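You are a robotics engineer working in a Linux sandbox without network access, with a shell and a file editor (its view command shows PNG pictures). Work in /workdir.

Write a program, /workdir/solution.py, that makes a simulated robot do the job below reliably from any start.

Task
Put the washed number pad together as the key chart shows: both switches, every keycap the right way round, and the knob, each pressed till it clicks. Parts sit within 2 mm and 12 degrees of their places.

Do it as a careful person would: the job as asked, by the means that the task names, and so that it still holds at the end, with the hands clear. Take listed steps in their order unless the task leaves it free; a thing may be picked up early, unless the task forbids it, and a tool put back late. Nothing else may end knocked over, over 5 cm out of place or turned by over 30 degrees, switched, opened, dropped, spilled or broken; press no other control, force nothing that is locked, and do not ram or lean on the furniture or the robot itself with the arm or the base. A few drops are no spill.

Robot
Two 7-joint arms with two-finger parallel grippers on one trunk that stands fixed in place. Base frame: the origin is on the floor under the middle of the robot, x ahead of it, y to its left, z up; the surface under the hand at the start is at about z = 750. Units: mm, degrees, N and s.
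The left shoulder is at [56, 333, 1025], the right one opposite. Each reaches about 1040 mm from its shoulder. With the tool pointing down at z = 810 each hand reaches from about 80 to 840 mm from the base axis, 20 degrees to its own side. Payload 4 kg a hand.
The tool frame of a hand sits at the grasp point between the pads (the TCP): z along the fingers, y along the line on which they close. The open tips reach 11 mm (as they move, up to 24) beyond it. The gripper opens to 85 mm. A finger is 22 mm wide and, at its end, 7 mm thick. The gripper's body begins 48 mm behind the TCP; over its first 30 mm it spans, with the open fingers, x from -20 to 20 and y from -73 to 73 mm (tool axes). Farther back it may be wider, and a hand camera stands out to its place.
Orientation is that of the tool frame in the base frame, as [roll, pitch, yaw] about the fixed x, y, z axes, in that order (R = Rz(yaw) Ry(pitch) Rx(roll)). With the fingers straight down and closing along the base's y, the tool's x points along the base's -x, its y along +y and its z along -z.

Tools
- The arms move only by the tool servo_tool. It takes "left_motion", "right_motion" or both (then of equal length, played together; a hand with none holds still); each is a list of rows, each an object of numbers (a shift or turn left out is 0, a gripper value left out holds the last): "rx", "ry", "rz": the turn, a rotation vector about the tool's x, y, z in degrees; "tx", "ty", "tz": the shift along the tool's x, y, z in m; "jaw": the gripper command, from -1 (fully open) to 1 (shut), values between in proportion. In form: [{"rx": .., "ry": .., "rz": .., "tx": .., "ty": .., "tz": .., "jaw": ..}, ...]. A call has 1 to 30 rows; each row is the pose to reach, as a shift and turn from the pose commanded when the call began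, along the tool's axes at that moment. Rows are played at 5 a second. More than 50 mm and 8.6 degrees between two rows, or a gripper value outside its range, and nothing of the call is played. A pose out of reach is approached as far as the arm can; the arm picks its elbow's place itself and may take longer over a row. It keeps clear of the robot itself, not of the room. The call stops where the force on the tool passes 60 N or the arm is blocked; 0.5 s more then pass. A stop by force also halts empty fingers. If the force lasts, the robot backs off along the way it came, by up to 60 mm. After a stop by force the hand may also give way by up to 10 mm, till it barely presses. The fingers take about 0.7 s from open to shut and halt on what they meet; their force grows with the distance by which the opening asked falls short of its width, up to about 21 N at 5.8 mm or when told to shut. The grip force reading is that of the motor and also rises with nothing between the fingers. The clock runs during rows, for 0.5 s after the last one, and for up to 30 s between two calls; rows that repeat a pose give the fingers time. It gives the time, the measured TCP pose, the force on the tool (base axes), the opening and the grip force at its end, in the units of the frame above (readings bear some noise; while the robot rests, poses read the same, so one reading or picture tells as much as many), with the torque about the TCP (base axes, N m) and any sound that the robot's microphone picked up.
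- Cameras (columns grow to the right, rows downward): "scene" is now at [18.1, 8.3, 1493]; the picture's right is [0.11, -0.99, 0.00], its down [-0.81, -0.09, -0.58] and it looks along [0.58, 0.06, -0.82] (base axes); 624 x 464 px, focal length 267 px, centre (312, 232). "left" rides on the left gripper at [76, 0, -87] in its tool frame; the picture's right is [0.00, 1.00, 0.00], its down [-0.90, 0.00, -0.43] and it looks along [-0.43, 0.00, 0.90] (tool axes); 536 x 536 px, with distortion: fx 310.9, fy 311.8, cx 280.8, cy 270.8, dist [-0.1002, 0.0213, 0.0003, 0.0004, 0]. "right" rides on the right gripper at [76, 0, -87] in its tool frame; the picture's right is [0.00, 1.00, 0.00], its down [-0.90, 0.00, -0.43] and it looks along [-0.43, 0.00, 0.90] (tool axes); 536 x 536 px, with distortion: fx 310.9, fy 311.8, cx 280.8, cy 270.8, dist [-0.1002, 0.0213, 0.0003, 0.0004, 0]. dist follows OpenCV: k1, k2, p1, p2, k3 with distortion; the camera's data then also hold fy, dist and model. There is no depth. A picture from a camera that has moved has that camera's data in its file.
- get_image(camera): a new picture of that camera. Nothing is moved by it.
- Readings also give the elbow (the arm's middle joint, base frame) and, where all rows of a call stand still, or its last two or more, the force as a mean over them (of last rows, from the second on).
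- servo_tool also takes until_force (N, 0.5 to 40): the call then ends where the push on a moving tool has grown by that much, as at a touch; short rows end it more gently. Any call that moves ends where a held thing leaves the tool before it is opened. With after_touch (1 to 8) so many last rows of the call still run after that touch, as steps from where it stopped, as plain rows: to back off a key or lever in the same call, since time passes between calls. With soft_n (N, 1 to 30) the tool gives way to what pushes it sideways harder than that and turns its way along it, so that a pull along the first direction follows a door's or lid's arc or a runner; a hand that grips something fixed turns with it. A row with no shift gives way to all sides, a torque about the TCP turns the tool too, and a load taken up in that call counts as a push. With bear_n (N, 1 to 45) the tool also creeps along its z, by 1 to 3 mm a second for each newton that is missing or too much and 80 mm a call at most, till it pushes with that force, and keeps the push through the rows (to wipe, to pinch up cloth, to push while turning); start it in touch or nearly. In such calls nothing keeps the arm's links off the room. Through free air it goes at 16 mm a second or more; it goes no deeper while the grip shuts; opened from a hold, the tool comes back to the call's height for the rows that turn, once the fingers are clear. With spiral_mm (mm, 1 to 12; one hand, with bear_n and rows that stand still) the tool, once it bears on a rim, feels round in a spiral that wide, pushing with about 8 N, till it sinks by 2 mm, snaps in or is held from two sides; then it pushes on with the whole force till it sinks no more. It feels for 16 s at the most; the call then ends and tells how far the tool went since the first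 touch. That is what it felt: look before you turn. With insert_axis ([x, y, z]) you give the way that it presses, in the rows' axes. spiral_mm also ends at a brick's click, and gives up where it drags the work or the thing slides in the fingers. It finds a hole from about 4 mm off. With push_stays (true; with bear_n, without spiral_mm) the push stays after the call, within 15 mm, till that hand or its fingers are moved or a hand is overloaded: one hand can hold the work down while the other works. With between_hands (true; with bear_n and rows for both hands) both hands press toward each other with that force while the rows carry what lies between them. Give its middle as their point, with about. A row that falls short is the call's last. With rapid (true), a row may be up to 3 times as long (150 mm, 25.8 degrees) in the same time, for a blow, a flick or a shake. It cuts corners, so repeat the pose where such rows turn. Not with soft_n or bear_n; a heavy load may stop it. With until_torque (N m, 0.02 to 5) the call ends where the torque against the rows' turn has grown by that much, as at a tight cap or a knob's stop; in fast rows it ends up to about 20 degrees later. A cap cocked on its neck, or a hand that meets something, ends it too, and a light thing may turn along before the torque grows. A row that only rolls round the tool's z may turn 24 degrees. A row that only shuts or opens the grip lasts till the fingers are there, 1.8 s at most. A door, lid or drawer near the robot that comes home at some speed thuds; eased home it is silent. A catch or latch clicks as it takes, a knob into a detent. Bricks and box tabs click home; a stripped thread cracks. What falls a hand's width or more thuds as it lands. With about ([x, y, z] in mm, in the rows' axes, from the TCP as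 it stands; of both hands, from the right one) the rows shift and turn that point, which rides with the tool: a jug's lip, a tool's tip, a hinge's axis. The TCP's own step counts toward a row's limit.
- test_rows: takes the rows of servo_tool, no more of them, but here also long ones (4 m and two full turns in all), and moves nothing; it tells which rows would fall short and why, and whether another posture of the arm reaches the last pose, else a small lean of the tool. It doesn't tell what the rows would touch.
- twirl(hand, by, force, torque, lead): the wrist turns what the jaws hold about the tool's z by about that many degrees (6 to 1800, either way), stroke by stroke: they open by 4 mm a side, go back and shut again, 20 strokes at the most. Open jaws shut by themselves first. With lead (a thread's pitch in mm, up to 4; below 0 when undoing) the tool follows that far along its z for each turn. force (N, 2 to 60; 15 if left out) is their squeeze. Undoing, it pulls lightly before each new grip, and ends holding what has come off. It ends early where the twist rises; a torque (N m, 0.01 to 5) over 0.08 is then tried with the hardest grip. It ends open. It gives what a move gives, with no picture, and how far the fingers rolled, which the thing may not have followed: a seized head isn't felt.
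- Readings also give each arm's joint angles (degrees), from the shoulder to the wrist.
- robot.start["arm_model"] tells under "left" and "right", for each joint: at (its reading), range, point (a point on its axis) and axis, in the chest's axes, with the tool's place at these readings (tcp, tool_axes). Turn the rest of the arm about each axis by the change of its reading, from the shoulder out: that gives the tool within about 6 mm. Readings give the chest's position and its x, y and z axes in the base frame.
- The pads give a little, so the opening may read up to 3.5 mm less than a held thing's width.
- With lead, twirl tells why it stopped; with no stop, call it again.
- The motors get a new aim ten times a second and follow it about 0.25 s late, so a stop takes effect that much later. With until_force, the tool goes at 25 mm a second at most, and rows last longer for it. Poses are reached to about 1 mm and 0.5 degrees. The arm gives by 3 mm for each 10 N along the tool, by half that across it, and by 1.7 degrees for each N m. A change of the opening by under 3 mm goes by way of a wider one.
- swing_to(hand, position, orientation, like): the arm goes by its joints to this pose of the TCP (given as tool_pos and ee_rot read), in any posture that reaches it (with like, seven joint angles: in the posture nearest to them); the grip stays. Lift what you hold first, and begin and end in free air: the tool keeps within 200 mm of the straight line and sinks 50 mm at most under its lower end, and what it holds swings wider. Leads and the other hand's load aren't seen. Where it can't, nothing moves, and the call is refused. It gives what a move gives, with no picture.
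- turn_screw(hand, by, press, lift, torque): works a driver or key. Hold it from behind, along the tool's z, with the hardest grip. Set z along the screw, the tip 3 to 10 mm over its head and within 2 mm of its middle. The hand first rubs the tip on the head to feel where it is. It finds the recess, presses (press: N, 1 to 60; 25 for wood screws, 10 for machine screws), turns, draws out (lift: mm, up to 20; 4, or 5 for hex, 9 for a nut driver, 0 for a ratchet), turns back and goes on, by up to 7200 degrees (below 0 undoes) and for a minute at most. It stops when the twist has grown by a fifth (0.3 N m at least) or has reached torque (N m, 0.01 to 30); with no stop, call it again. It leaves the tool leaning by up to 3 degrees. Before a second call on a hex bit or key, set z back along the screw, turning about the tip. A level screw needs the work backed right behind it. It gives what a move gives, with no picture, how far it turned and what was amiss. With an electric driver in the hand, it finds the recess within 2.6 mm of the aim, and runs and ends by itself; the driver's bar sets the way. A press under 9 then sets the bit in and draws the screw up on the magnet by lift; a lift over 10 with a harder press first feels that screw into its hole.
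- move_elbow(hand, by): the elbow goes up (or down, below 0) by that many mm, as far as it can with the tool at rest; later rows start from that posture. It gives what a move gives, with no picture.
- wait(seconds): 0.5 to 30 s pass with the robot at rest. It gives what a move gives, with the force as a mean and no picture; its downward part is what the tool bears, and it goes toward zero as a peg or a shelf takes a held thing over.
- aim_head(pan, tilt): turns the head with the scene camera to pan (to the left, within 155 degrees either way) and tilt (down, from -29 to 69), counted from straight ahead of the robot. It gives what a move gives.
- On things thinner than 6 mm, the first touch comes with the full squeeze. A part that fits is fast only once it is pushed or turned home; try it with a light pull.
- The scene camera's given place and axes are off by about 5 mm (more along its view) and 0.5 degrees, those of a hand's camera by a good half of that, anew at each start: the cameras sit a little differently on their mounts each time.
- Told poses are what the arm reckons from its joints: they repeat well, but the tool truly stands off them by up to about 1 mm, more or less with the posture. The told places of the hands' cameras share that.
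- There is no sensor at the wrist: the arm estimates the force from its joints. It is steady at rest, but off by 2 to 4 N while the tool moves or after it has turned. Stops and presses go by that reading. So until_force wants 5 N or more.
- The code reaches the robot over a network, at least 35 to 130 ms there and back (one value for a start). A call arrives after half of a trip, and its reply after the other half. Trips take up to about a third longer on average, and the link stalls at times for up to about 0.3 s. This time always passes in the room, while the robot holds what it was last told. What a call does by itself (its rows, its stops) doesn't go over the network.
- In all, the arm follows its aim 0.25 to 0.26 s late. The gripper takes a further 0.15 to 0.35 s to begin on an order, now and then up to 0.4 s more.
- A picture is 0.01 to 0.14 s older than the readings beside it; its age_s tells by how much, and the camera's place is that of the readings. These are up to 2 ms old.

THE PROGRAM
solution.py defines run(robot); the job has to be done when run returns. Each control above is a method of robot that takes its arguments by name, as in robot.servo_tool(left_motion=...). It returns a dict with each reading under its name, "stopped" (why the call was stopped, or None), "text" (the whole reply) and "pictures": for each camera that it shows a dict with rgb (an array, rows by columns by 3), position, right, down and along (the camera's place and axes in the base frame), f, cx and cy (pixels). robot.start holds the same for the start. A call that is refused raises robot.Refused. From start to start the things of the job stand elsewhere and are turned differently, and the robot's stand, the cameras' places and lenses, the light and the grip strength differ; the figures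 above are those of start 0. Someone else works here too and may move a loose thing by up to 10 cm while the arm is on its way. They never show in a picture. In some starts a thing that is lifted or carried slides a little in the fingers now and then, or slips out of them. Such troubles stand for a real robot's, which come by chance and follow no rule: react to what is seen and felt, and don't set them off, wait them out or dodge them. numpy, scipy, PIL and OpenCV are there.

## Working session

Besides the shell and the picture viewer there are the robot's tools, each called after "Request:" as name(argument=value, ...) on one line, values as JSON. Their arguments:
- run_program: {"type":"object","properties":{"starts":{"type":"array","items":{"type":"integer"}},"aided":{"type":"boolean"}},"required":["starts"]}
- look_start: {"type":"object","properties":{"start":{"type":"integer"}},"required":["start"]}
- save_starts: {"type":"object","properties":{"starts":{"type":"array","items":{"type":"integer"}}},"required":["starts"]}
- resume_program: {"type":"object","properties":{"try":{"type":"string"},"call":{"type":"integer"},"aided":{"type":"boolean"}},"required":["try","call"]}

Start 0 reads:
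time_s: 0.0
left_tool_pos: [430.1, 333.4, 1073.4]
left_ee_rot: [179.9, 0.2, -179.9]
left_wrist_force: [0.0, 0.0, 0.0]
left_wrist_torque: [0.0, 0.0, 0.0]
left_width: 85.1
left_finger_force: 0.0
left_joint angles: [-54.9, 36.3, -94.7, 90.9, 36.4, 92.0, 140.5]
left_elbow: [190.0, 535.8, 1368.0]
right_tool_pos: [375.1, -27.3, 1067.5]
right_ee_rot: [180.0, 0.0, -179.9]
right_wrist_force: [0.0, 0.0, 0.0]
right_wrist_torque: [0.0, 0.0, 0.0]
right_width: 85.1
right_finger_force: 0.1
right_joint angles: [40.1, 17.7, -5.1, 81.4, 1.6, 81.0, 134.9]
right_elbow: [161.0, -252.1, 1425.9]
chest position: [0.0, 0.0, 1024.8]
chest axes: [[1.0, -0.0002, 0.0], [0.0002, 1.0, 0.0], [0.0, 0.0, 1.0]]
head pan, tilt: [6.4, 54.6]
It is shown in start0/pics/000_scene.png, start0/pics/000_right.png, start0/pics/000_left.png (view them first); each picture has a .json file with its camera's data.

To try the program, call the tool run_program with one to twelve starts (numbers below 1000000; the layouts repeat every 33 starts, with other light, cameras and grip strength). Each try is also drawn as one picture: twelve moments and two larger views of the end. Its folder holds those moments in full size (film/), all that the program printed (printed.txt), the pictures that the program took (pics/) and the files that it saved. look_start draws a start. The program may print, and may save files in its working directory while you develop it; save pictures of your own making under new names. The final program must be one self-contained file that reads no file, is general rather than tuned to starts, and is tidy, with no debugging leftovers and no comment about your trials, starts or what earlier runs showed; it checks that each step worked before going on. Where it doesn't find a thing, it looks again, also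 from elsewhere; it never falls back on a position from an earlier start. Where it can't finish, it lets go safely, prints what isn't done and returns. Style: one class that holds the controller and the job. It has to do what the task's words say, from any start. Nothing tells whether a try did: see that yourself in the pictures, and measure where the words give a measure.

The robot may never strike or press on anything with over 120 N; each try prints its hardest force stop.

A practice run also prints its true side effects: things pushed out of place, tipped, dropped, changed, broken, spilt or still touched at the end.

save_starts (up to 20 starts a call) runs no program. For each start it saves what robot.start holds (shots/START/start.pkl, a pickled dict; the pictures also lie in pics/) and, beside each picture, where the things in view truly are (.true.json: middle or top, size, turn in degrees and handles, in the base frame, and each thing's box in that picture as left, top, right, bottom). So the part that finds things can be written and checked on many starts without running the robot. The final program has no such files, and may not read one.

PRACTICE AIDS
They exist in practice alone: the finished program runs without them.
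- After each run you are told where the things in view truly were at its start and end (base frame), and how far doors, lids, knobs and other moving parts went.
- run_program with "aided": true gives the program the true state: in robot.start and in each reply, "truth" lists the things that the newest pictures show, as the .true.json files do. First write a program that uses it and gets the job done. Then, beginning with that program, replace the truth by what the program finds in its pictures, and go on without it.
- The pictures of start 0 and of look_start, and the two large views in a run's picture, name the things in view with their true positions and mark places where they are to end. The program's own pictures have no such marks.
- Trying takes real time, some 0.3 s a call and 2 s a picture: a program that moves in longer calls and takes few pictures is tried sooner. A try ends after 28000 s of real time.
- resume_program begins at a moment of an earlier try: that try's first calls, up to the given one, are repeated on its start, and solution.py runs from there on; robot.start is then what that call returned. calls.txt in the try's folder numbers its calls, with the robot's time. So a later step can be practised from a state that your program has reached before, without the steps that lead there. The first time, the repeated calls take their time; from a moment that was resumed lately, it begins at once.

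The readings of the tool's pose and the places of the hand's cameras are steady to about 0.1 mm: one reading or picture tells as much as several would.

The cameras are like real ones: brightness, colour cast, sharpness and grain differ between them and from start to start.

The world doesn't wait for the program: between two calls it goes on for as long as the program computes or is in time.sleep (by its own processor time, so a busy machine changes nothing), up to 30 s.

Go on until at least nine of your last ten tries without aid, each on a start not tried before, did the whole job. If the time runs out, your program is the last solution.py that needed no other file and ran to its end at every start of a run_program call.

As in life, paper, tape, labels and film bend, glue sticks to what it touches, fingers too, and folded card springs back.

```bash
cd /workdir; ls -laR . | head -50; cat start0/pics/*.json; nproc; free -g; python3 -c "import cv2, numpy, scipy; print(cv2.__version__, numpy.__version__, scipy.__version__)"
```

```text
.:
total 16
drwxr-xr-x  4 agent agent 4096 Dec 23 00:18 .
drwxr-xr-x 22 root  root  4096 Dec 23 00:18 ..
drwxr-xr-x  2 agent agent 4096 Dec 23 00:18 pics
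drwxr-xr-x  3 agent agent 4096 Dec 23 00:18 start0

./pics:
total 8
drwxr-xr-x 2 agent agent 4096 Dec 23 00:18 .
drwxr-xr-x 4 agent agent 4096 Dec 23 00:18 ..

./start0:
total 12
drwxr-xr-x 3 agent agent 4096 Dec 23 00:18 .
drwxr-xr-x 4 agent agent 4096 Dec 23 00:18 ..
drwxr-xr-x 2 agent agent 4096 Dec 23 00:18 pics

./start0/pics:
total 1128
drwxr-xr-x 2 agent agent   4096 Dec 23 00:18 .
drwxr-xr-x 3 agent agent   4096 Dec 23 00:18 ..
-rw-r--r-- 1 agent agent    272 Jan  1  1970 000_left.json
-rw-r--r-- 1 agent agent 362623 Jan  1  1970 000_left.png
-rw-r--r-- 1 agent agent    270 Jan  1  1970 000_right.json
-rw-r--r-- 1 agent agent 343137 Jan  1  1970 000_right.png
-rw-r--r-- 1 agent agent    193 Jan  1  1970 000_scene.json
-rw-r--r-- 1 agent agent 422426 Jan  1  1970 000_scene.png
{"position": [352.8, 333.3, 1160.3], "right": [-0.0013, 1.0, 0.0029], "down": [0.9006, -0.0001, 0.4347], "along": [0.4347, 0.0032, -0.9006], "f": 310.9, "cx": 280.8, "cy": 270.8, "fy": 311.8, "dist": [-0.1002, 0.0213, 0.0003, 0.0004, 0], "model": "radial", "age_s": 0.112}{"position": [299.3, -28.3, 1154.1], "right": [-0.0013, 1.0, -0.0007], "down": [0.9017, 0.0015, 0.4324], "along": [0.4324, -0.0, -0.9017], "f": 310.9, "cx": 280.8, "cy": 270.8, "fy": 311.8, "dist": [-0.1002, 0.0213, 0.0003, 0.0004, 0], "model": "radial", "age_s": 0.131}{"position": [18.1, 8.3, 1493.0], "right": [0.1108, -0.9938, 0.0], "down": [-0.8101, -0.0903, -0.5794], "along": [0.5758, 0.0642, -0.8151], "f": 267.1, "cx": 312.0, "cy": 232.0, "age_s": 0.099}2
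               total        used        free      shared  buff/cache   available
Mem:               3           0           3           0           0           3
Swap:              0           0           0
4.12.0 2.3.5 1.16.1
```

View /workdir/start0/pics/000_scene.png

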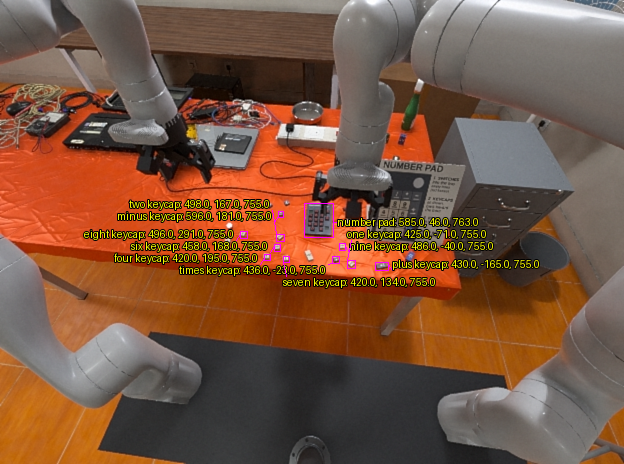

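View /workdir/start0/pics/000_right.png

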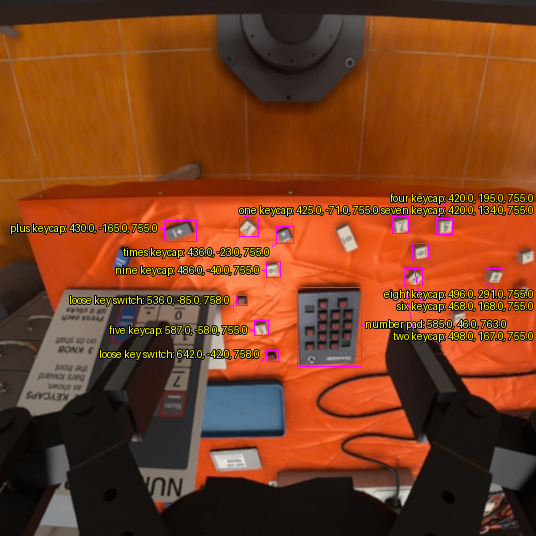

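View /workdir/start0/pics/000_left.png

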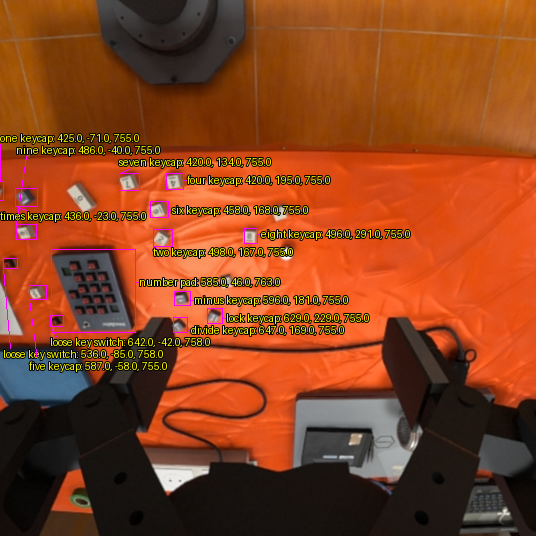

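Request:
save_starts(starts=[0,1,2,3,4,5,6,7,8,9,10,11,12,13,14,15,16,17,18,19])

```text
shots/0: start.pkl, pics/000_scene.true.json, pics/000_right.true.json, pics/000_left.true.json
shots/1: start.pkl, pics/000_scene.true.json, pics/000_right.true.json, pics/000_left.true.json
shots/2: start.pkl, pics/000_scene.true.json, pics/000_right.true.json, pics/000_left.true.json
shots/3: start.pkl, pics/000_scene.true.json, pics/000_right.true.json, pics/000_left.true.json
shots/4: start.pkl, pics/000_scene.true.json, pics/000_right.true.json, pics/000_left.true.json
shots/5: start.pkl, pics/000_scene.true.json, pics/000_right.true.json, pics/000_left.true.json
shots/6: start.pkl, pics/000_scene.true.json, pics/000_right.true.json, pics/000_left.true.json
shots/7: start.pkl, pics/000_scene.true.json, pics/000_right.true.json, pics/000_left.true.json
shots/8: start.pkl, pics/000_scene.true.json, pics/000_right.true.json, pics/000_left.true.json
shots/9: start.pkl, pics/000_scene.true.json, pics/000_right.true.json, pics/000_left.true.json
shots/10: start.pkl, pics/000_scene.true.json, pics/000_right.true.json, pics/000_left.true.json
shots/11: start.pkl, pics/000_scene.true.json, pics/000_right.true.json, pics/000_left.true.json
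shots/12: start.pkl, pics/000_scene.true.json, pics/000_right.true.json, pics/000_left.true.json
shots/13: start.pkl, pics/000_scene.true.json, pics/000_right.true.json, pics/000_left.true.json
shots/14: start.pkl, pics/000_scene.true.json, pics/000_right.true.json, pics/000_left.true.json
shots/15: start.pkl, pics/000_scene.true.json, pics/000_right.true.json, pics/000_left.true.json
shots/16: start.pkl, pics/000_scene.true.json, pics/000_right.true.json, pics/000_left.true.json
shots/17: start.pkl, pics/000_scene.true.json, pics/000_right.true.json, pics/000_left.true.json
shots/18: start.pkl, pics/000_scene.true.json, pics/000_right.true.json, pics/000_left.true.json
shots/19: start.pkl, pics/000_scene.true.json, pics/000_right.true.json, pics/000_left.true.json
```

Request:
save_starts(starts=[20,21,22,23,24,25,26,27,28,29,30,31,32])

```text
shots/20: start.pkl, pics/000_scene.true.json, pics/000_right.true.json, pics/000_left.true.json
shots/21: start.pkl, pics/000_scene.true.json, pics/000_right.true.json, pics/000_left.true.json
shots/22: start.pkl, pics/000_scene.true.json, pics/000_right.true.json, pics/000_left.true.json
shots/23: start.pkl, pics/000_scene.true.json, pics/000_right.true.json, pics/000_left.true.json
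shots/24: start.pkl, pics/000_scene.true.json, pics/000_right.true.json, pics/000_left.true.json
shots/25: start.pkl, pics/000_scene.true.json, pics/000_right.true.json, pics/000_left.true.json
shots/26: start.pkl, pics/000_scene.true.json, pics/000_right.true.json, pics/000_left.true.json
shots/27: start.pkl, pics/000_scene.true.json, pics/000_right.true.json, pics/000_left.true.json
shots/28: start.pkl, pics/000_scene.true.json, pics/000_right.true.json, pics/000_left.true.json
shots/29: start.pkl, pics/000_scene.true.json, pics/000_right.true.json, pics/000_left.true.json
shots/30: start.pkl, pics/000_scene.true.json, pics/000_right.true.json, pics/000_left.true.json
shots/31: start.pkl, pics/000_scene.true.json, pics/000_right.true.json, pics/000_left.true.json
shots/32: start.pkl, pics/000_scene.true.json, pics/000_right.true.json, pics/000_left.true.json
```

```bash
cd /workdir; ls -R shots/0; cat shots/0/pics/000_scene.true.json; echo; cat shots/0/pics/000_right.true.json; python3 -c "
import pickle
d=pickle.load(open('shots/0/start.pkl','rb'))
for k,v in d.items():
    if k=='pictures':
        for c,p in v.items(): print(c,{a:(b if a!='rgb' else b.shape) for a,b in p.items()})
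    else: print(k,repr(v))
"
```

```text
shots/0:
pics
start.pkl

shots/0/pics:
000_left.json
000_left.png
000_left.true.json
000_right.json
000_right.png
000_right.true.json
000_scene.json
000_scene.png
000_scene.true.json
{"time_s": 0.0, "things": [{"name": "number pad", "centre": [585.0, 46.0, 763.0], "size": [92.0, 136.0, 26.0], "yaw": -87.0, "tilt": 0, "foot_top_z": [750.0, 776.0], "box": [304, 203, 333, 237]}, {"name": "loose key switch", "centre": [642.0, -42.0, 758.0], "size": [15.0, 15.0, 15.0], "yaw": -72.0, "tilt": 0, "foot_top_z": [750.0, 765.0]}, {"name": "loose key switch", "centre": [536.0, -85.0, 758.0], "size": [15.0, 15.0, 15.0], "yaw": -88.0, "tilt": 0, "foot_top_z": [750.0, 765.0]}, {"name": "lock keycap", "centre": [629.0, 229.0, 755.0], "size": [18.0, 18.0, 10.0], "yaw": 150.0, "tilt": 0, "foot_top_z": [750.0, 760.0]}, {"name": "divide keycap", "centre": [647.0, 169.0, 755.0], "size": [18.0, 18.0, 10.0], "yaw": -57.0, "tilt": 0, "foot_top_z": [750.0, 760.0]}, {"name": "times keycap", "centre": [436.0, -23.0, 755.0], "size": [18.0, 18.0, 10.0], "yaw": 116.0, "tilt": 0, "foot_top_z": [750.0, 760.0], "box": [332, 256, 339, 263]}, {"name": "minus keycap", "centre": [596.0, 181.0, 755.0], "size": [18.0, 18.0, 10.0], "yaw": -80.0, "tilt": 0, "foot_top_z": [750.0, 760.0], "box": [278, 211, 283, 217]}, {"name": "seven keycap", "centre": [420.0, 134.0, 755.0], "size": [18.0, 18.0, 10.0], "yaw": -76.0, "tilt": 0, "foot_top_z": [750.0, 760.0], "box": [283, 256, 289, 262]}, {"name": "eight keycap", "centre": [496.0, 291.0, 755.0], "size": [18.0, 18.0, 10.0], "yaw": 84.0, "tilt": 0, "foot_top_z": [750.0, 760.0], "box": [240, 231, 247, 238]}, {"name": "nine keycap", "centre": [486.0, -40.0, 755.0], "size": [18.0, 18.0, 10.0], "yaw": -171.0, "tilt": 0, "foot_top_z":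 [750.0, 760.0], "box": [339, 243, 345, 250]}, {"name": "plus keycap", "centre": [430.0, -165.0, 755.0], "size": [18.0, 37.0, 10.0], "yaw": 18.0, "tilt": 0, "foot_top_z": [750.0, 760.0], "box": [375, 262, 388, 270]}, {"name": "four keycap", "centre": [420.0, 195.0, 755.0], "size": [18.0, 18.0, 10.0], "yaw": -82.0, "tilt": 0, "foot_top_z": [750.0, 760.0], "box": [264, 254, 270, 260]}, {"name": "five keycap", "centre": [587.0, -58.0, 755.0], "size": [18.0, 18.0, 10.0], "yaw": -79.0, "tilt": 0, "foot_top_z": [750.0, 760.0]}, {"name": "six keycap", "centre": [458.0, 168.0, 755.0], "size": [18.0, 18.0, 10.0], "yaw": -165.0, "tilt": 0, "foot_top_z": [750.0, 760.0], "box": [274, 244, 280, 251]}, {"name": "one keycap", "centre": [425.0, -71.0, 755.0], "size": [18.0, 18.0, 10.0], "yaw": 49.0, "tilt": 0, "foot_top_z": [750.0, 760.0], "box": [347, 260, 355, 268]}, {"name": "two keycap", "centre": [498.0, 167.0, 755.0], "size": [18.0, 18.0, 10.0], "yaw": 53.0, "tilt": 0, "foot_top_z": [750.0, 760.0], "box": [276, 234, 284, 241]}]}
{"time_s": 0.0, "things": [{"name": "number pad", "centre": [585.0, 46.0, 763.0], "size": [92.0, 136.0, 26.0], "yaw": -87.0, "tilt": 0, "foot_top_z": [750.0, 776.0], "box": [297, 287, 361, 366]}, {"name": "loose key switch", "centre": [642.0, -42.0, 758.0], "size": [15.0, 15.0, 15.0], "yaw": -72.0, "tilt": 0, "foot_top_z": [750.0, 765.0], "box": [266, 350, 278, 361]}, {"name": "loose key switch", "centre": [536.0, -85.0, 758.0], "size": [15.0, 15.0, 15.0], "yaw": -88.0, "tilt": 0, "foot_top_z": [750.0, 765.0], "box": [236, 295, 247, 305]}, {"name": "lock keycap", "centre": [629.0, 229.0, 755.0], "size": [18.0, 18.0, 10.0], "yaw": 150.0, "tilt": 0, "foot_top_z": [750.0, 760.0]}, {"name": "divide keycap", "centre": [647.0, 169.0, 755.0], "size": [18.0, 18.0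, 10.0], "yaw": -57.0, "tilt": 0, "foot_top_z": [750.0, 760.0]}, {"name": "times keycap", "centre": [436.0, -23.0, 755.0], "size": [18.0, 18.0, 10.0], "yaw": 116.0, "tilt": 0, "foot_top_z": [750.0, 760.0], "box": [276, 226, 293, 243]}, {"name": "minus keycap", "centre": [596.0, 181.0, 755.0], "size": [18.0, 18.0, 10.0], "yaw": -80.0, "tilt": 0, "foot_top_z": [750.0, 760.0]}, {"name": "seven keycap", "centre": [420.0, 134.0, 755.0], "size": [18.0, 18.0, 10.0], "yaw": -76.0, "tilt": 0, "foot_top_z": [750.0, 760.0], "box": [392, 216, 408, 233]}, {"name": "eight keycap", "centre": [496.0, 291.0, 755.0], "size": [18.0, 18.0, 10.0], "yaw": 84.0, "tilt": 0, "foot_top_z": [750.0, 760.0], "box": [485, 268, 503, 283]}, {"name": "nine keycap", "centre": [486.0, -40.0, 755.0], "size": [18.0, 18.0, 10.0], "yaw": -171.0, "tilt": 0, "foot_top_z": [750.0, 760.0], "box": [266, 261, 280, 277]}, {"name": "plus keycap", "centre": [430.0, -165.0, 755.0], "size": [18.0, 37.0, 10.0], "yaw": 18.0, "tilt": 0, "foot_top_z": [750.0, 760.0], "box": [164, 220, 196, 241]}, {"name": "four keycap", "centre": [420.0, 195.0, 755.0], "size": [18.0, 18.0, 10.0], "yaw": -82.0, "tilt": 0, "foot_top_z": [750.0, 760.0], "box": [436, 218, 452, 234]}, {"name": "five keycap", "centre": [587.0, -58.0, 755.0], "size": [18.0, 18.0, 10.0], "yaw": -79.0, "tilt": 0, "foot_top_z": [750.0, 760.0], "box": [254, 320, 268, 335]}, {"name": "six keycap", "centre": [458.0, 168.0, 755.0], "size": [18.0, 18.0, 10.0], "yaw": -165.0, "tilt": 0, "foot_top_z": [750.0, 760.0], "box": [412, 243, 428, 259]}, {"name": "one keycap", "centre": [425.0, -71.0, 755.0], "size": [18.0, 18.0, 10.0], "yaw": 49.0, "tilt": 0, "foot_top_z": [750.0, 760.0], "box": [239, 217, 258, 236]}, {"name": "two keycap", "centre": [498.0, 167.0, 755.0], "size":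 [18.0, 18.0, 10.0], "yaw": 53.0, "tilt": 0, "foot_top_z": [750.0, 760.0], "box": [404, 268, 422, 285]}]}stopped None
text 'time_s: 0.0\nleft_tool_pos: [430.1, 333.4, 1073.4]\nleft_ee_rot: [179.9, 0.2, -179.9]\nleft_wrist_force: [0.0, 0.0, 0.0]\nleft_wrist_torque: [0.0, 0.0, 0.0]\nleft_width: 85.1\nleft_finger_force: 0.0\nleft_joint angles: [-54.9, 36.3, -94.7, 90.9, 36.4, 92.0, 140.5]\nleft_elbow: [190.0, 535.8, 1368.0]\nright_tool_pos: [375.1, -27.3, 1067.5]\nright_ee_rot: [180.0, 0.0, -179.9]\nright_wrist_force: [0.0, 0.0, 0.0]\nright_wrist_torque: [0.0, 0.0, 0.0]\nright_width: 85.1\nright_finger_force: 0.1\nright_joint angles: [40.1, 17.7, -5.1, 81.4, 1.6, 81.0, 134.9]\nright_elbow: [161.0, -252.1, 1425.9]\nchest position: [0.0, 0.0, 1024.8]\nchest axes: [[1.0, -0.0002, 0.0], [0.0002, 1.0, 0.0], [0.0, 0.0, 1.0]]\nhead pan, tilt: [6.4, 54.6]'
time_s 0.0
left_tool_pos [430.1, 333.4, 1073.4]
left_ee_rot [179.9, 0.2, -179.9]
left_wrist_force [0.0, 0.0, 0.0]
left_wrist_torque [0.0, 0.0, 0.0]
left_width 85.1
left_finger_force 0.0
left_joint angles [-54.9, 36.3, -94.7, 90.9, 36.4, 92.0, 140.5]
left_elbow [190.0, 535.8, 1368.0]
right_tool_pos [375.1, -27.3, 1067.5]
right_ee_rot [180.0, 0.0, -179.9]
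right_wrist_force [0.0, 0.0, 0.0]
right_wrist_torque [0.0, 0.0, 0.0]
right_width 85.1
right_finger_force 0.1
right_joint angles [40.1, 17.7, -5.1, 81.4, 1.6, 81.0, 134.9]
right_elbow [161.0, -252.1, 1425.9]
chest position [0.0, 0.0, 1024.8]
chest axes [[1.0, -0.0002, 0.0], [0.0002, 1.0, 0.0], [0.0, 0.0, 1.0]]
head pan, tilt [6.4, 54.6]
scene {'position': array([  18.1,    8.3, 1493. ]), 'right': array([ 0.1108, -0.9938,  0.    ]), 'down': array([-0.8101, -0.0903, -0.5794]), 'along': array([ 0.5758,  0.0642, -0.8151]), 'f': 267.1, 'cx': 312.0, 'cy': 232.0, 'age_s': 0.099, 'rgb': (464, 624, 3)}
right {'position': array([ 299.3,  -28.3, 1154.1]), 'right': array([-1.3e-03,  1.0e+00, -7.0e-04]), 'down': array([0.9017, 0.0015, 0.4324]), 'along': array([ 0.4324, -0.    , -0.9017]), 'f': 310.9, 'cx': 280.8, 'cy': 270.8, 'fy': 311.8, 'dist': array([-0.1002,  0.0213,  0.0003,  0.0004,  0.    ]), 'model': 'radial', 'age_s': 0.131, 'rgb': (536, 536, 3)}
left {'position': array([ 352.8,  333.3, 1160.3]), 'right': array([-0.0013,  1.    ,  0.0029]), 'down': array([ 9.006e-01, -1.000e-04,  4.347e-01]), 'along': array([ 0.4347,  0.0032, -0.9006]), 'f': 310.9, 'cx': 280.8, 'cy': 270.8, 'fy': 311.8, 'dist': array([-0.1002,  0.0213,  0.0003,  0.0004,  0.    ]), 'model': 'radial', 'age_s': 0.112, 'rgb': (536, 536, 3)}
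arm_model {'left': {'at': [-54.93, 36.25, -94.72, 90.93, 36.37, 91.99, 140.48], 'range': [[-175.0, 175.0], [-126.0, 126.0], [-175.0, 175.0], [2.0, 145.0], [-175.0, 175.0], [-117.0, 117.0], [-175.0, 175.0]], 'point': [[60.0, 330.0, -128.4], [55.6, 333.1, 0.0], [121.9, 438.6, 169.7], [190.0, 536.5, 343.1], [347.5, 400.3, 354.2], [429.1, 332.9, 358.0], [429.6, 333.2, 190.6]], 'axis': [[0.0, 0.0, -1.0], [-0.8184, 0.5746, 0.0], [0.3398, 0.4839, 0.8064], [0.5292, 0.6105, -0.5893], [0.7719, -0.6348, 0.0356], [0.6351, 0.7724, 0.004], [0.0033, 0.0025, -1.0]], 'slides': [False, False, False, False, False, False, False], 'tcp': [430.0, 333.6, 48.5], 'tool_axes': [[-1.0, -0.0017, -0.0033], [-0.0017, 1.0, 0.0025], [0.0033, 0.0025, -1.0]]}, 'right': {'at': [40.1, 17.7, -5.07, 81.36, 1.61, 81.02, 134.9], 'range': [[-175.0, 175.0], [-126.0, 126.0], [-175.0, 175.0], [2.0, 145.0], [-175.0, 175.0], [-117.0, 117.0], [-175.0, 175.0]], 'point': [[60.0, -330.0, -128.4], [63.5, -334.1, 0.0], [116.5, -297.8, 200.4], [160.9, -252.1, 401.0], [301.6, -101.6, 368.6], [375.2, -27.2, 352.1], [375.2, -27.3, 184.6]], 'axis': [[0.0, 0.0, 1.0], [-0.6441, 0.7649, 0.0], [-0.2325, -0.1958, -0.9527], [-0.7059, 0.7078, 0.0268], [-0.6964, -0.7005, 0.1563], [-0.7093, 0.7049, -0.001], [-0.0005, 0.0009, 1.0]], 'slides': [False, False, False, False, False, False, False], 'tcp': [375.2, -27.4, 42.6], 'tool_axes': [[-1.0, -0.0014, -0.0005], [-0.0014, 1.0, -0.0009], [0.0005, -0.0009, -1.0]]}}
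```

```bash
cd /workdir; mkdir -p dev v; cat > dev/summ.py <<'E'
import json,pickle,numpy as np
for s in range(33):
    d=pickle.load(open(f'shots/{s}/start.pkl','rb'))
    T={}
    names=[]
    for c in ['scene','right','left']:
        t=json.load(open(f'shots/{s}/pics/000_{c}.true.json'))
        for th in t['things']:
            T[(th['name'],tuple(th['centre']))]=th
    P=np.array([k[1] for k in T])
    pad=[v for k,v in T.items() if k[0]=='number pad'][0]
    print(s,len(T),pad['centre'],pad['yaw'],pad['size'],pad['foot_top_z'],P.min(0),P.max(0),d['left_tool_pos'],d['right_tool_pos'],d['head pan, tilt'],set(v['tilt'] for v in T.values()),d['chest position'])
print([k[0] for k in T])
E
python3 dev/summ.py
python3 -c "
import cv2,numpy as np
for k in range(3):
    ims=[cv2.imread(f'shots/{s}/pics/000_scene.png') for s in range(k*12,min(33,k*12+12))]
    ims=[cv2.resize(i[60:340,110:530],None,fx=1.4,fy=1.4,interpolation=cv2.INTER_CUBIC) for i in ims]
    while len(ims)<12: ims.append(ims[0]*0)
    cv2.imwrite(f'v/sc{k}.png',np.vstack([np.hstack(ims[i*3:i*3+3]) for i in range(4)]))
"
```

```text
0 16 [585.0, 46.0, 763.0] -87.0 [92.0, 136.0, 26.0] [750.0, 776.0] [ 420. -165.  755.] [647. 291. 763.] [430.1, 333.4, 1073.4] [375.1, -27.3, 1067.5] [6.4, 54.6] {0} [0.0, 0.0, 1024.8]
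1 16 [670.0, -50.0, 763.0] -90.0 [92.0, 136.0, 26.0] [750.0, 776.0] [ 508. -325.  755.] [787. 239. 763.] [508.7, 366.8, 1039.4] [514.1, -175.7, 993.2] [3.1, 53.3] {0} [0.1, 0.3, 1024.9]
2 16 [635.0, -39.0, 763.0] -94.0 [92.0, 136.0, 26.0] [750.0, 776.0] [ 467. -237.  755.] [758. 190. 763.] [536.6, 324.3, 1006.7] [440.0, -133.6, 1077.1] [7.0, 49.5] {0} [-0.1, 0.2, 1024.9]
3 16 [688.0, -56.0, 763.0] -101.0 [92.0, 136.0, 26.0] [750.0, 776.0] [ 512. -270.  755.] [757. 245. 763.] [459.1, 291.0, 1061.0] [447.7, -104.8, 1096.8] [-8.3, 49.6] {0} [-0.0, 0.0, 1024.8]
4 16 [620.0, -100.0, 763.0] -90.0 [92.0, 136.0, 26.0] [750.0, 776.0] [ 477. -334.  755.] [681.  88. 763.] [496.8, 219.9, 1062.8] [483.4, -247.7, 1048.3] [-14.8, 53.4] {0} [-0.1, -0.1, 1024.7]
5 16 [648.0, -142.0, 763.0] -85.0 [92.0, 136.0, 26.0] [750.0, 776.0] [ 475. -443.  755.] [673. 116. 763.] [511.3, 187.4, 1013.2] [424.9, -176.3, 1080.8] [-12.3, 51.8] {0} [0.1, -0.0, 1024.7]
6 16 [660.0, 44.0, 763.0] -95.0 [92.0, 136.0, 26.0] [750.0, 776.0] [503. -78. 755.] [767. 247. 763.] [436.4, 324.0, 1088.1] [373.1, -48.7, 1086.7] [3.7, 50.8] {0} [-0.2, 0.1, 1024.6]
7 16 [597.0, -86.0, 763.0] -90.0 [92.0, 136.0, 26.0] [750.0, 776.0] [ 418. -345.  755.] [638. 104. 763.] [471.0, 270.6, 1057.1] [511.9, -181.2, 1030.6] [-15.9, 61.0] {0} [0.1, -0.0, 1024.7]
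8 16 [565.0, -137.0, 763.0] -87.0 [92.0, 136.0, 26.0] [750.0, 776.0] [ 423. -313.  755.] [672.  79. 763.] [510.5, 186.1, 1047.0] [464.7, -282.4, 1051.0] [-22.5, 57.4] {0} [-0.0, 0.1, 1024.8]
9 16 [725.0, -47.0, 763.0] -83.0 [92.0, 136.0, 26.0] [750.0, 776.0] [ 563. -361.  755.] [843. 196. 763.] [493.5, 316.9, 1071.1] [517.6, -165.4, 996.6] [-7.2, 50.1] {0} [-0.0, 0.0, 1024.8]
10 16 [623.0, -3.0, 763.0] -93.0 [92.0, 136.0, 26.0] [750.0, 776.0] [ 483. -250.  755.] [732. 208. 763.] [469.1, 274.9, 1087.0] [443.3, -120.3, 1066.9] [-2.8, 49.9] {0} [0.0, -0.1, 1024.9]
11 16 [570.0, -100.0, 763.0] -90.0 [92.0, 136.0, 26.0] [750.0, 776.0] [ 433. -342.  755.] [699. 100. 763.] [524.3, 143.4, 1025.3] [417.7, -191.3, 1099.5] [-18.8, 55.0] {0} [-0.0, 0.0, 1024.9]
12 16 [623.0, -161.0, 763.0] -89.0 [92.0, 136.0, 26.0] [750.0, 776.0] [ 473. -355.  755.] [757. 106. 763.] [443.3, 119.9, 1054.8] [498.8, -215.4, 992.8] [-15.1, 50.7] {0} [0.1, 0.1, 1025.0]
13 16 [581.0, -47.0, 763.0] -80.0 [92.0, 136.0, 26.0] [750.0, 776.0] [ 467. -247.  755.] [764. 128. 763.] [411.5, 204.2, 1086.5] [425.5, -174.1, 1059.4] [-5.9, 52.2] {0} [0.1, 0.1, 1024.7]
14 16 [719.0, 54.0, 763.0] -86.0 [92.0, 136.0, 26.0] [750.0, 776.0] [ 562. -328.  755.] [884. 275. 763.] [487.3, 338.9, 1030.1] [450.7, -89.5, 1054.2] [-7.0, 48.6] {0} [-0.1, -0.1, 1024.8]
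15 16 [600.0, 38.0, 763.0] -93.0 [92.0, 136.0, 26.0] [750.0, 776.0] [ 480. -167.  755.] [769. 257. 763.] [524.0, 343.8, 1017.7] [537.5, -77.7, 990.8] [3.3, 52.6] {0} [-0.1, -0.0, 1024.9]
16 16 [556.0, -14.0, 763.0] -93.0 [92.0, 136.0, 26.0] [750.0, 776.0] [ 429. -188.  755.] [653. 247. 763.] [485.3, 245.3, 1076.0] [449.1, -98.6, 1080.1] [8.7, 62.2] {0} [0.1, -0.1, 1024.6]
17 16 [697.0, -95.0, 763.0] -87.0 [92.0, 136.0, 26.0] [750.0, 776.0] [ 515. -317.  755.] [722. 221. 763.] [491.2, 232.6, 1030.8] [509.3, -188.9, 1024.8] [-13.6, 51.1] {0} [0.1, -0.1, 1025.0]
18 16 [607.0, 6.0, 763.0] -86.0 [92.0, 136.0, 26.0] [750.0, 776.0] [ 479. -262.  755.] [786. 243. 763.] [454.1, 298.8, 1089.3] [454.7, -67.0, 1006.2] [5.8, 52.4] {0} [-0.1, -0.1, 1024.9]
19 16 [622.0, -56.0, 763.0] -84.0 [92.0, 136.0, 26.0] [750.0, 776.0] [ 469. -239.  755.] [791. 235. 763.] [468.7, 273.9, 1091.6] [448.2, -100.5, 1087.6] [1.0, 50.0] {0} [0.0, -0.0, 1024.9]
20 16 [597.0, 43.0, 763.0] -90.0 [92.0, 136.0, 26.0] [750.0, 776.0] [ 420. -193.  755.] [643. 253. 763.] [516.1, 401.5, 1017.4] [455.3, -64.2, 1092.9] [1.0, 52.7] {0} [-0.1, -0.0, 1024.7]
21 16 [645.0, -165.0, 763.0] -89.0 [92.0, 136.0, 26.0] [750.0, 776.0] [ 469. -352.  755.] [658. 122. 763.] [526.6, 134.3, 1024.5] [453.9, -297.9, 1049.8] [-8.6, 52.5] {0} [0.0, -0.2, 1024.7]
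22 16 [569.0, -133.0, 763.0] -90.0 [92.0, 136.0, 26.0] [750.0, 776.0] [ 426. -372.  755.] [716.  60. 763.] [506.8, 197.0, 1031.1] [462.6, -285.1, 1068.4] [-6.8, 59.7] {0} [0.2, -0.0, 1024.8]
23 16 [737.0, -58.0, 763.0] -95.0 [92.0, 136.0, 26.0] [750.0, 776.0] [ 561. -254.  755.] [809. 125. 763.] [505.7, 198.4, 1033.0] [499.6, -214.2, 1014.6] [2.3, 56.9] {0} [0.1, 0.1, 1024.9]
24 16 [720.0, 0.0, 763.0] -84.0 [92.0, 136.0, 26.0] [750.0, 776.0] [ 564. -202.  755.] [769. 271. 763.] [518.2, 353.3, 1017.5] [532.3, -110.2, 999.6] [8.7, 51.0] {0} [-0.0, -0.0, 1024.6]
25 16 [694.0, 2.0, 763.0] -88.0 [92.0, 136.0, 26.0] [750.0, 776.0] [ 508. -206.  755.] [741. 175. 763.] [485.7, 243.6, 1062.7] [445.5, -114.4, 1099.5] [1.2, 51.2] {0} [0.1, 0.0, 1024.7]
26 16 [739.0, -140.0, 763.0] -90.0 [92.0, 136.0, 26.0] [750.0, 776.0] [ 557. -336.  755.] [783.  61. 763.] [436.1, 145.2, 1064.7] [497.0, -220.8, 1030.2] [-26.0, 59.6] {0} [-0.0, -0.0, 1024.7]
27 16 [570.0, -50.0, 763.0] -90.0 [92.0, 136.0, 26.0] [750.0, 776.0] [ 411. -247.  755.] [727. 262. 763.] [521.2, 388.1, 991.0] [435.7, -147.9, 1062.0] [-8.7, 53.0] {0} [0.1, -0.0, 1024.7]
28 16 [715.0, 52.0, 763.0] -90.0 [92.0, 136.0, 26.0] [750.0, 776.0] [ 514. -129.  755.] [738. 279. 763.] [508.4, 381.7, 1072.4] [455.4, -66.5, 1065.0] [16.5, 47.0] {0} [-0.1, -0.2, 1024.9]
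29 16 [691.0, -99.0, 763.0] -99.0 [92.0, 136.0, 26.0] [750.0, 776.0] [ 524. -284.  755.] [792. 131. 763.] [500.4, 210.7, 1034.1] [414.2, -199.8, 1092.1] [-10.0, 50.1] {0} [-0.2, 0.0, 1024.8]
30 16 [572.0, -149.0, 763.0] -89.0 [92.0, 136.0, 26.0] [750.0, 776.0] [ 403. -327.  755.] [700. 173. 763.] [495.3, 224.0, 1020.4] [486.6, -242.5, 1044.2] [-27.6, 64.1] {0} [-0.1, 0.1, 1025.1]
31 16 [555.0, -104.0, 763.0] -92.0 [92.0, 136.0, 26.0] [750.0, 776.0] [ 419. -296.  755.] [658.  96. 763.] [511.7, 182.2, 1035.7] [491.8, -230.4, 989.8] [-6.5, 54.2] {0} [-0.1, 0.1, 1024.9]
32 16 [574.0, 9.0, 763.0] -92.0 [92.0, 136.0, 26.0] [750.0, 776.0] [ 489. -231.  755.] [723. 204. 763.] [469.5, 272.8, 1062.3] [464.1, -579.6, 1040.9] [-6.1, 56.6] {0} [-0.1, 0.1, 1025.0]
['number pad', 'loose key switch', 'loose key switch', 'lock keycap', 'divide keycap', 'times keycap', 'minus keycap', 'seven keycap', 'eight keycap', 'nine keycap', 'plus keycap', 'four keycap', 'five keycap', 'six keycap', 'one keycap', 'two keycap']
```

View /workdir/v/sc0.png

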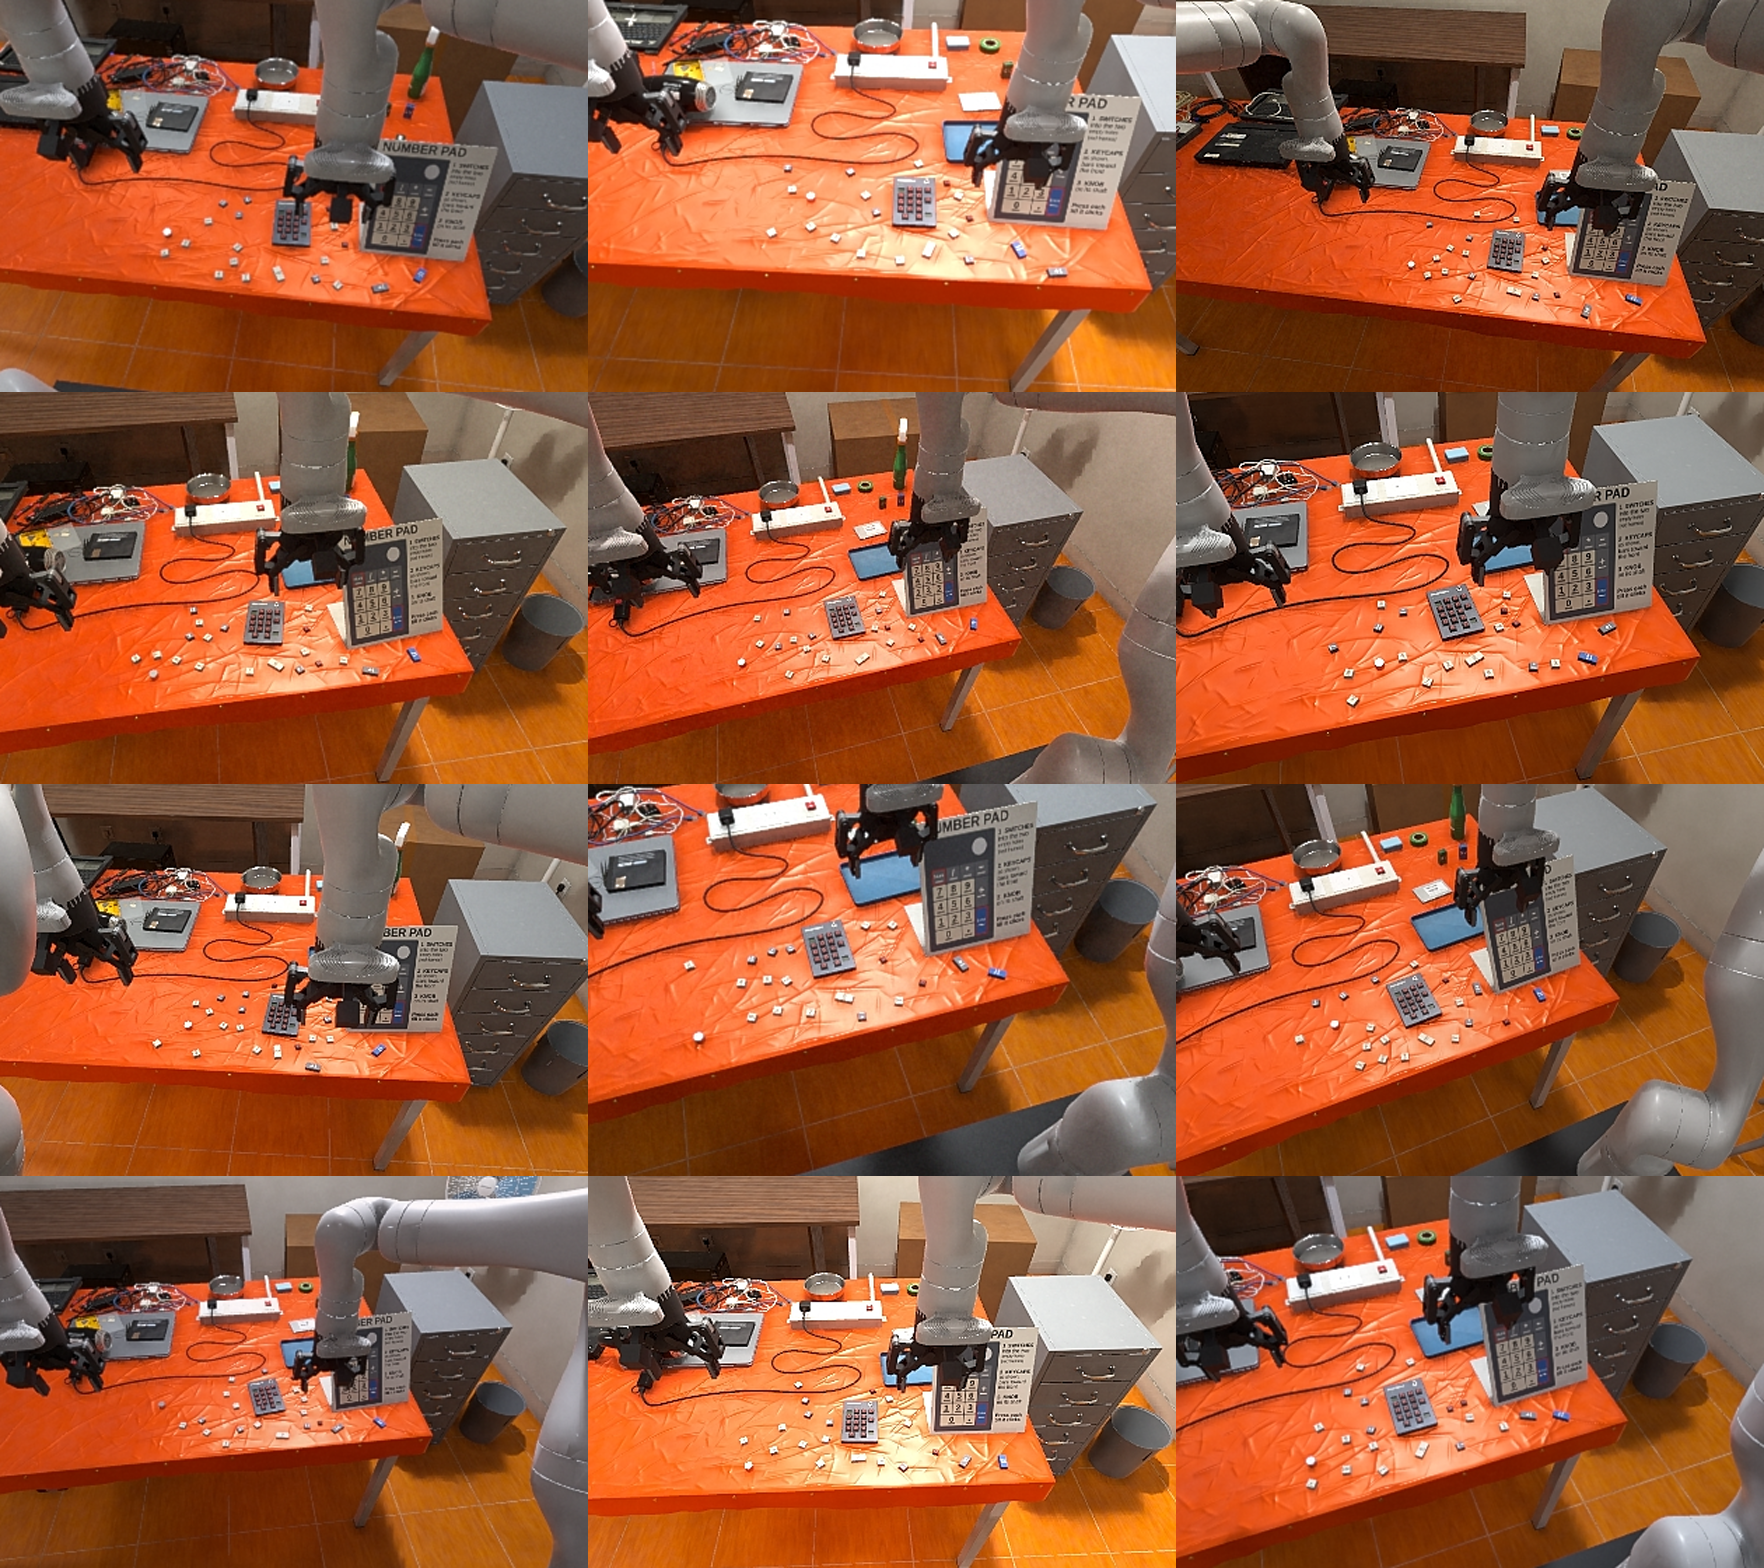

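```bash
cd /workdir; python3 -c "
import cv2,numpy as np
ims=[cv2.imread(f'shots/{s}/pics/000_right.png')[::-1,::-1] for s in [1,9,12,15,24,31]]
ims=[cv2.resize(i,None,fx=1.25,fy=1.25,interpolation=cv2.INTER_CUBIC) for i in ims]
cv2.imwrite(f'v/a.png',np.vstack([np.hstack(ims[i*3:i*3+3]) for i in range(2)]))
"
```

```text
(no output)
```

View /workdir/v/a.png

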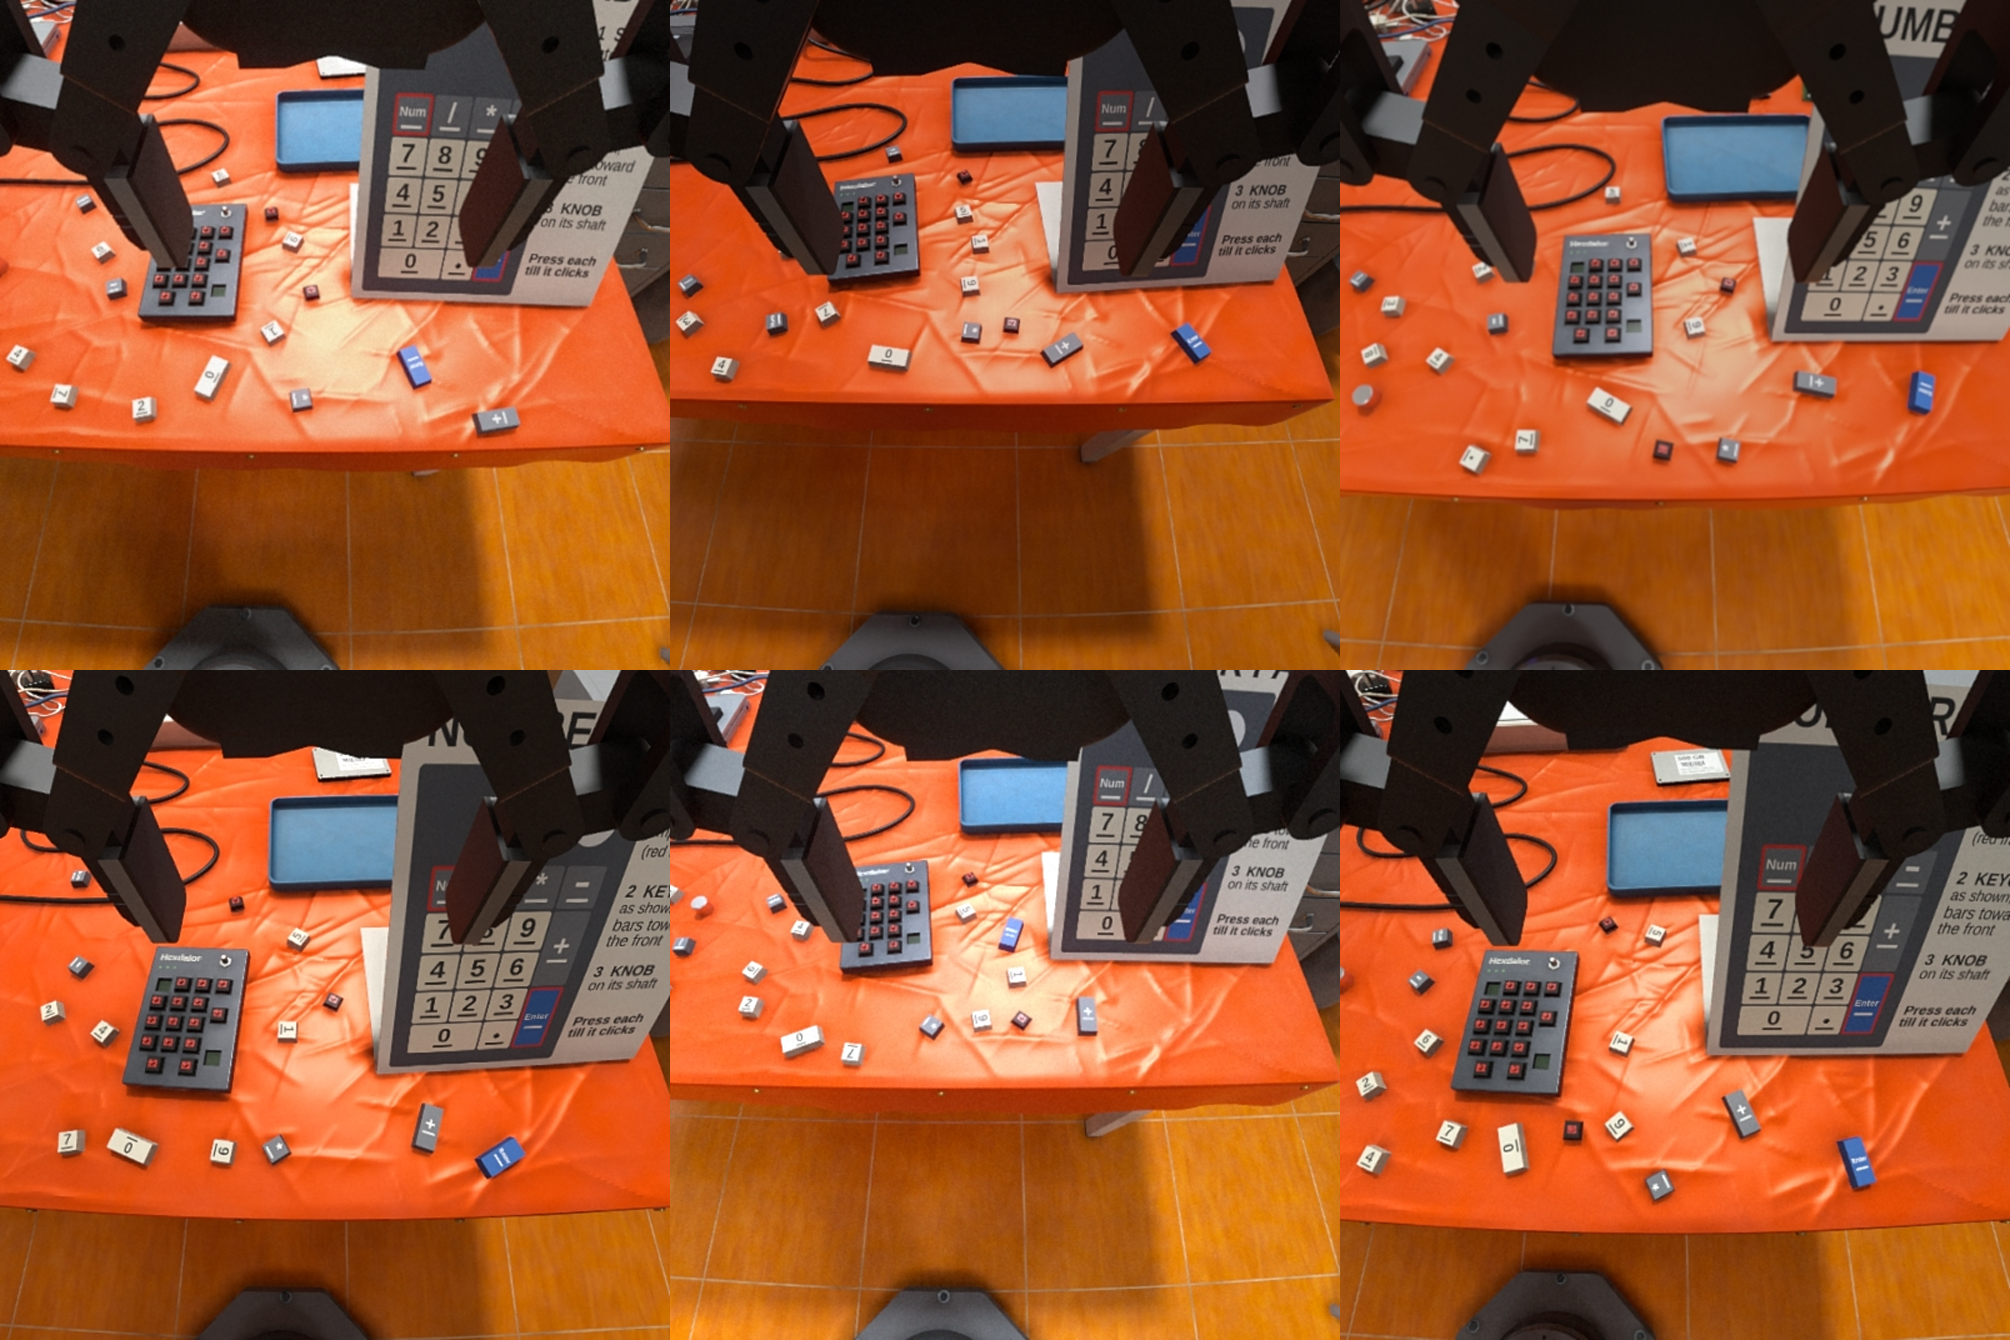

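Request:
look_start(start=12)

```text
time_s: 0.0
left_tool_pos: [443.3, 119.9, 1054.8]
left_ee_rot: [-179.9, 0.0, -179.9]
left_wrist_force: [0.0, 0.0, 0.0]
left_wrist_torque: [0.0, 0.0, 0.0]
left_width: 85.1
left_finger_force: 0.1
left_joint angles: [6.5, 20.9, -32.1, 82.6, 11.0, 79.7, 141.1]
left_elbow: [207.1, 319.9, 1419.1]
right_tool_pos: [498.8, -215.4, 992.8]
right_ee_rot: [-180.0, 0.1, 180.0]
right_wrist_force: [0.0, 0.0, 0.0]
right_wrist_torque: [0.0, 0.0, 0.0]
right_width: 85.1
right_finger_force: 0.1
right_joint angles: [-17.9, 31.3, -52.1, 87.3, 25.3, 73.8, 142.7]
right_elbow: [261.0, -403.2, 1387.1]
chest position: [0.1, 0.1, 1025.0]
chest axes: [[1.0, -0.0002, 0.0], [0.0002, 1.0, 0.0], [0.0, 0.0, 1.0]]
head pan, tilt: [-15.1, 50.7]
pictures: runs/003_start12/pics/000_scene.png, runs/003_start12/pics/000_right.png, runs/003_start12/pics/000_left.png
```

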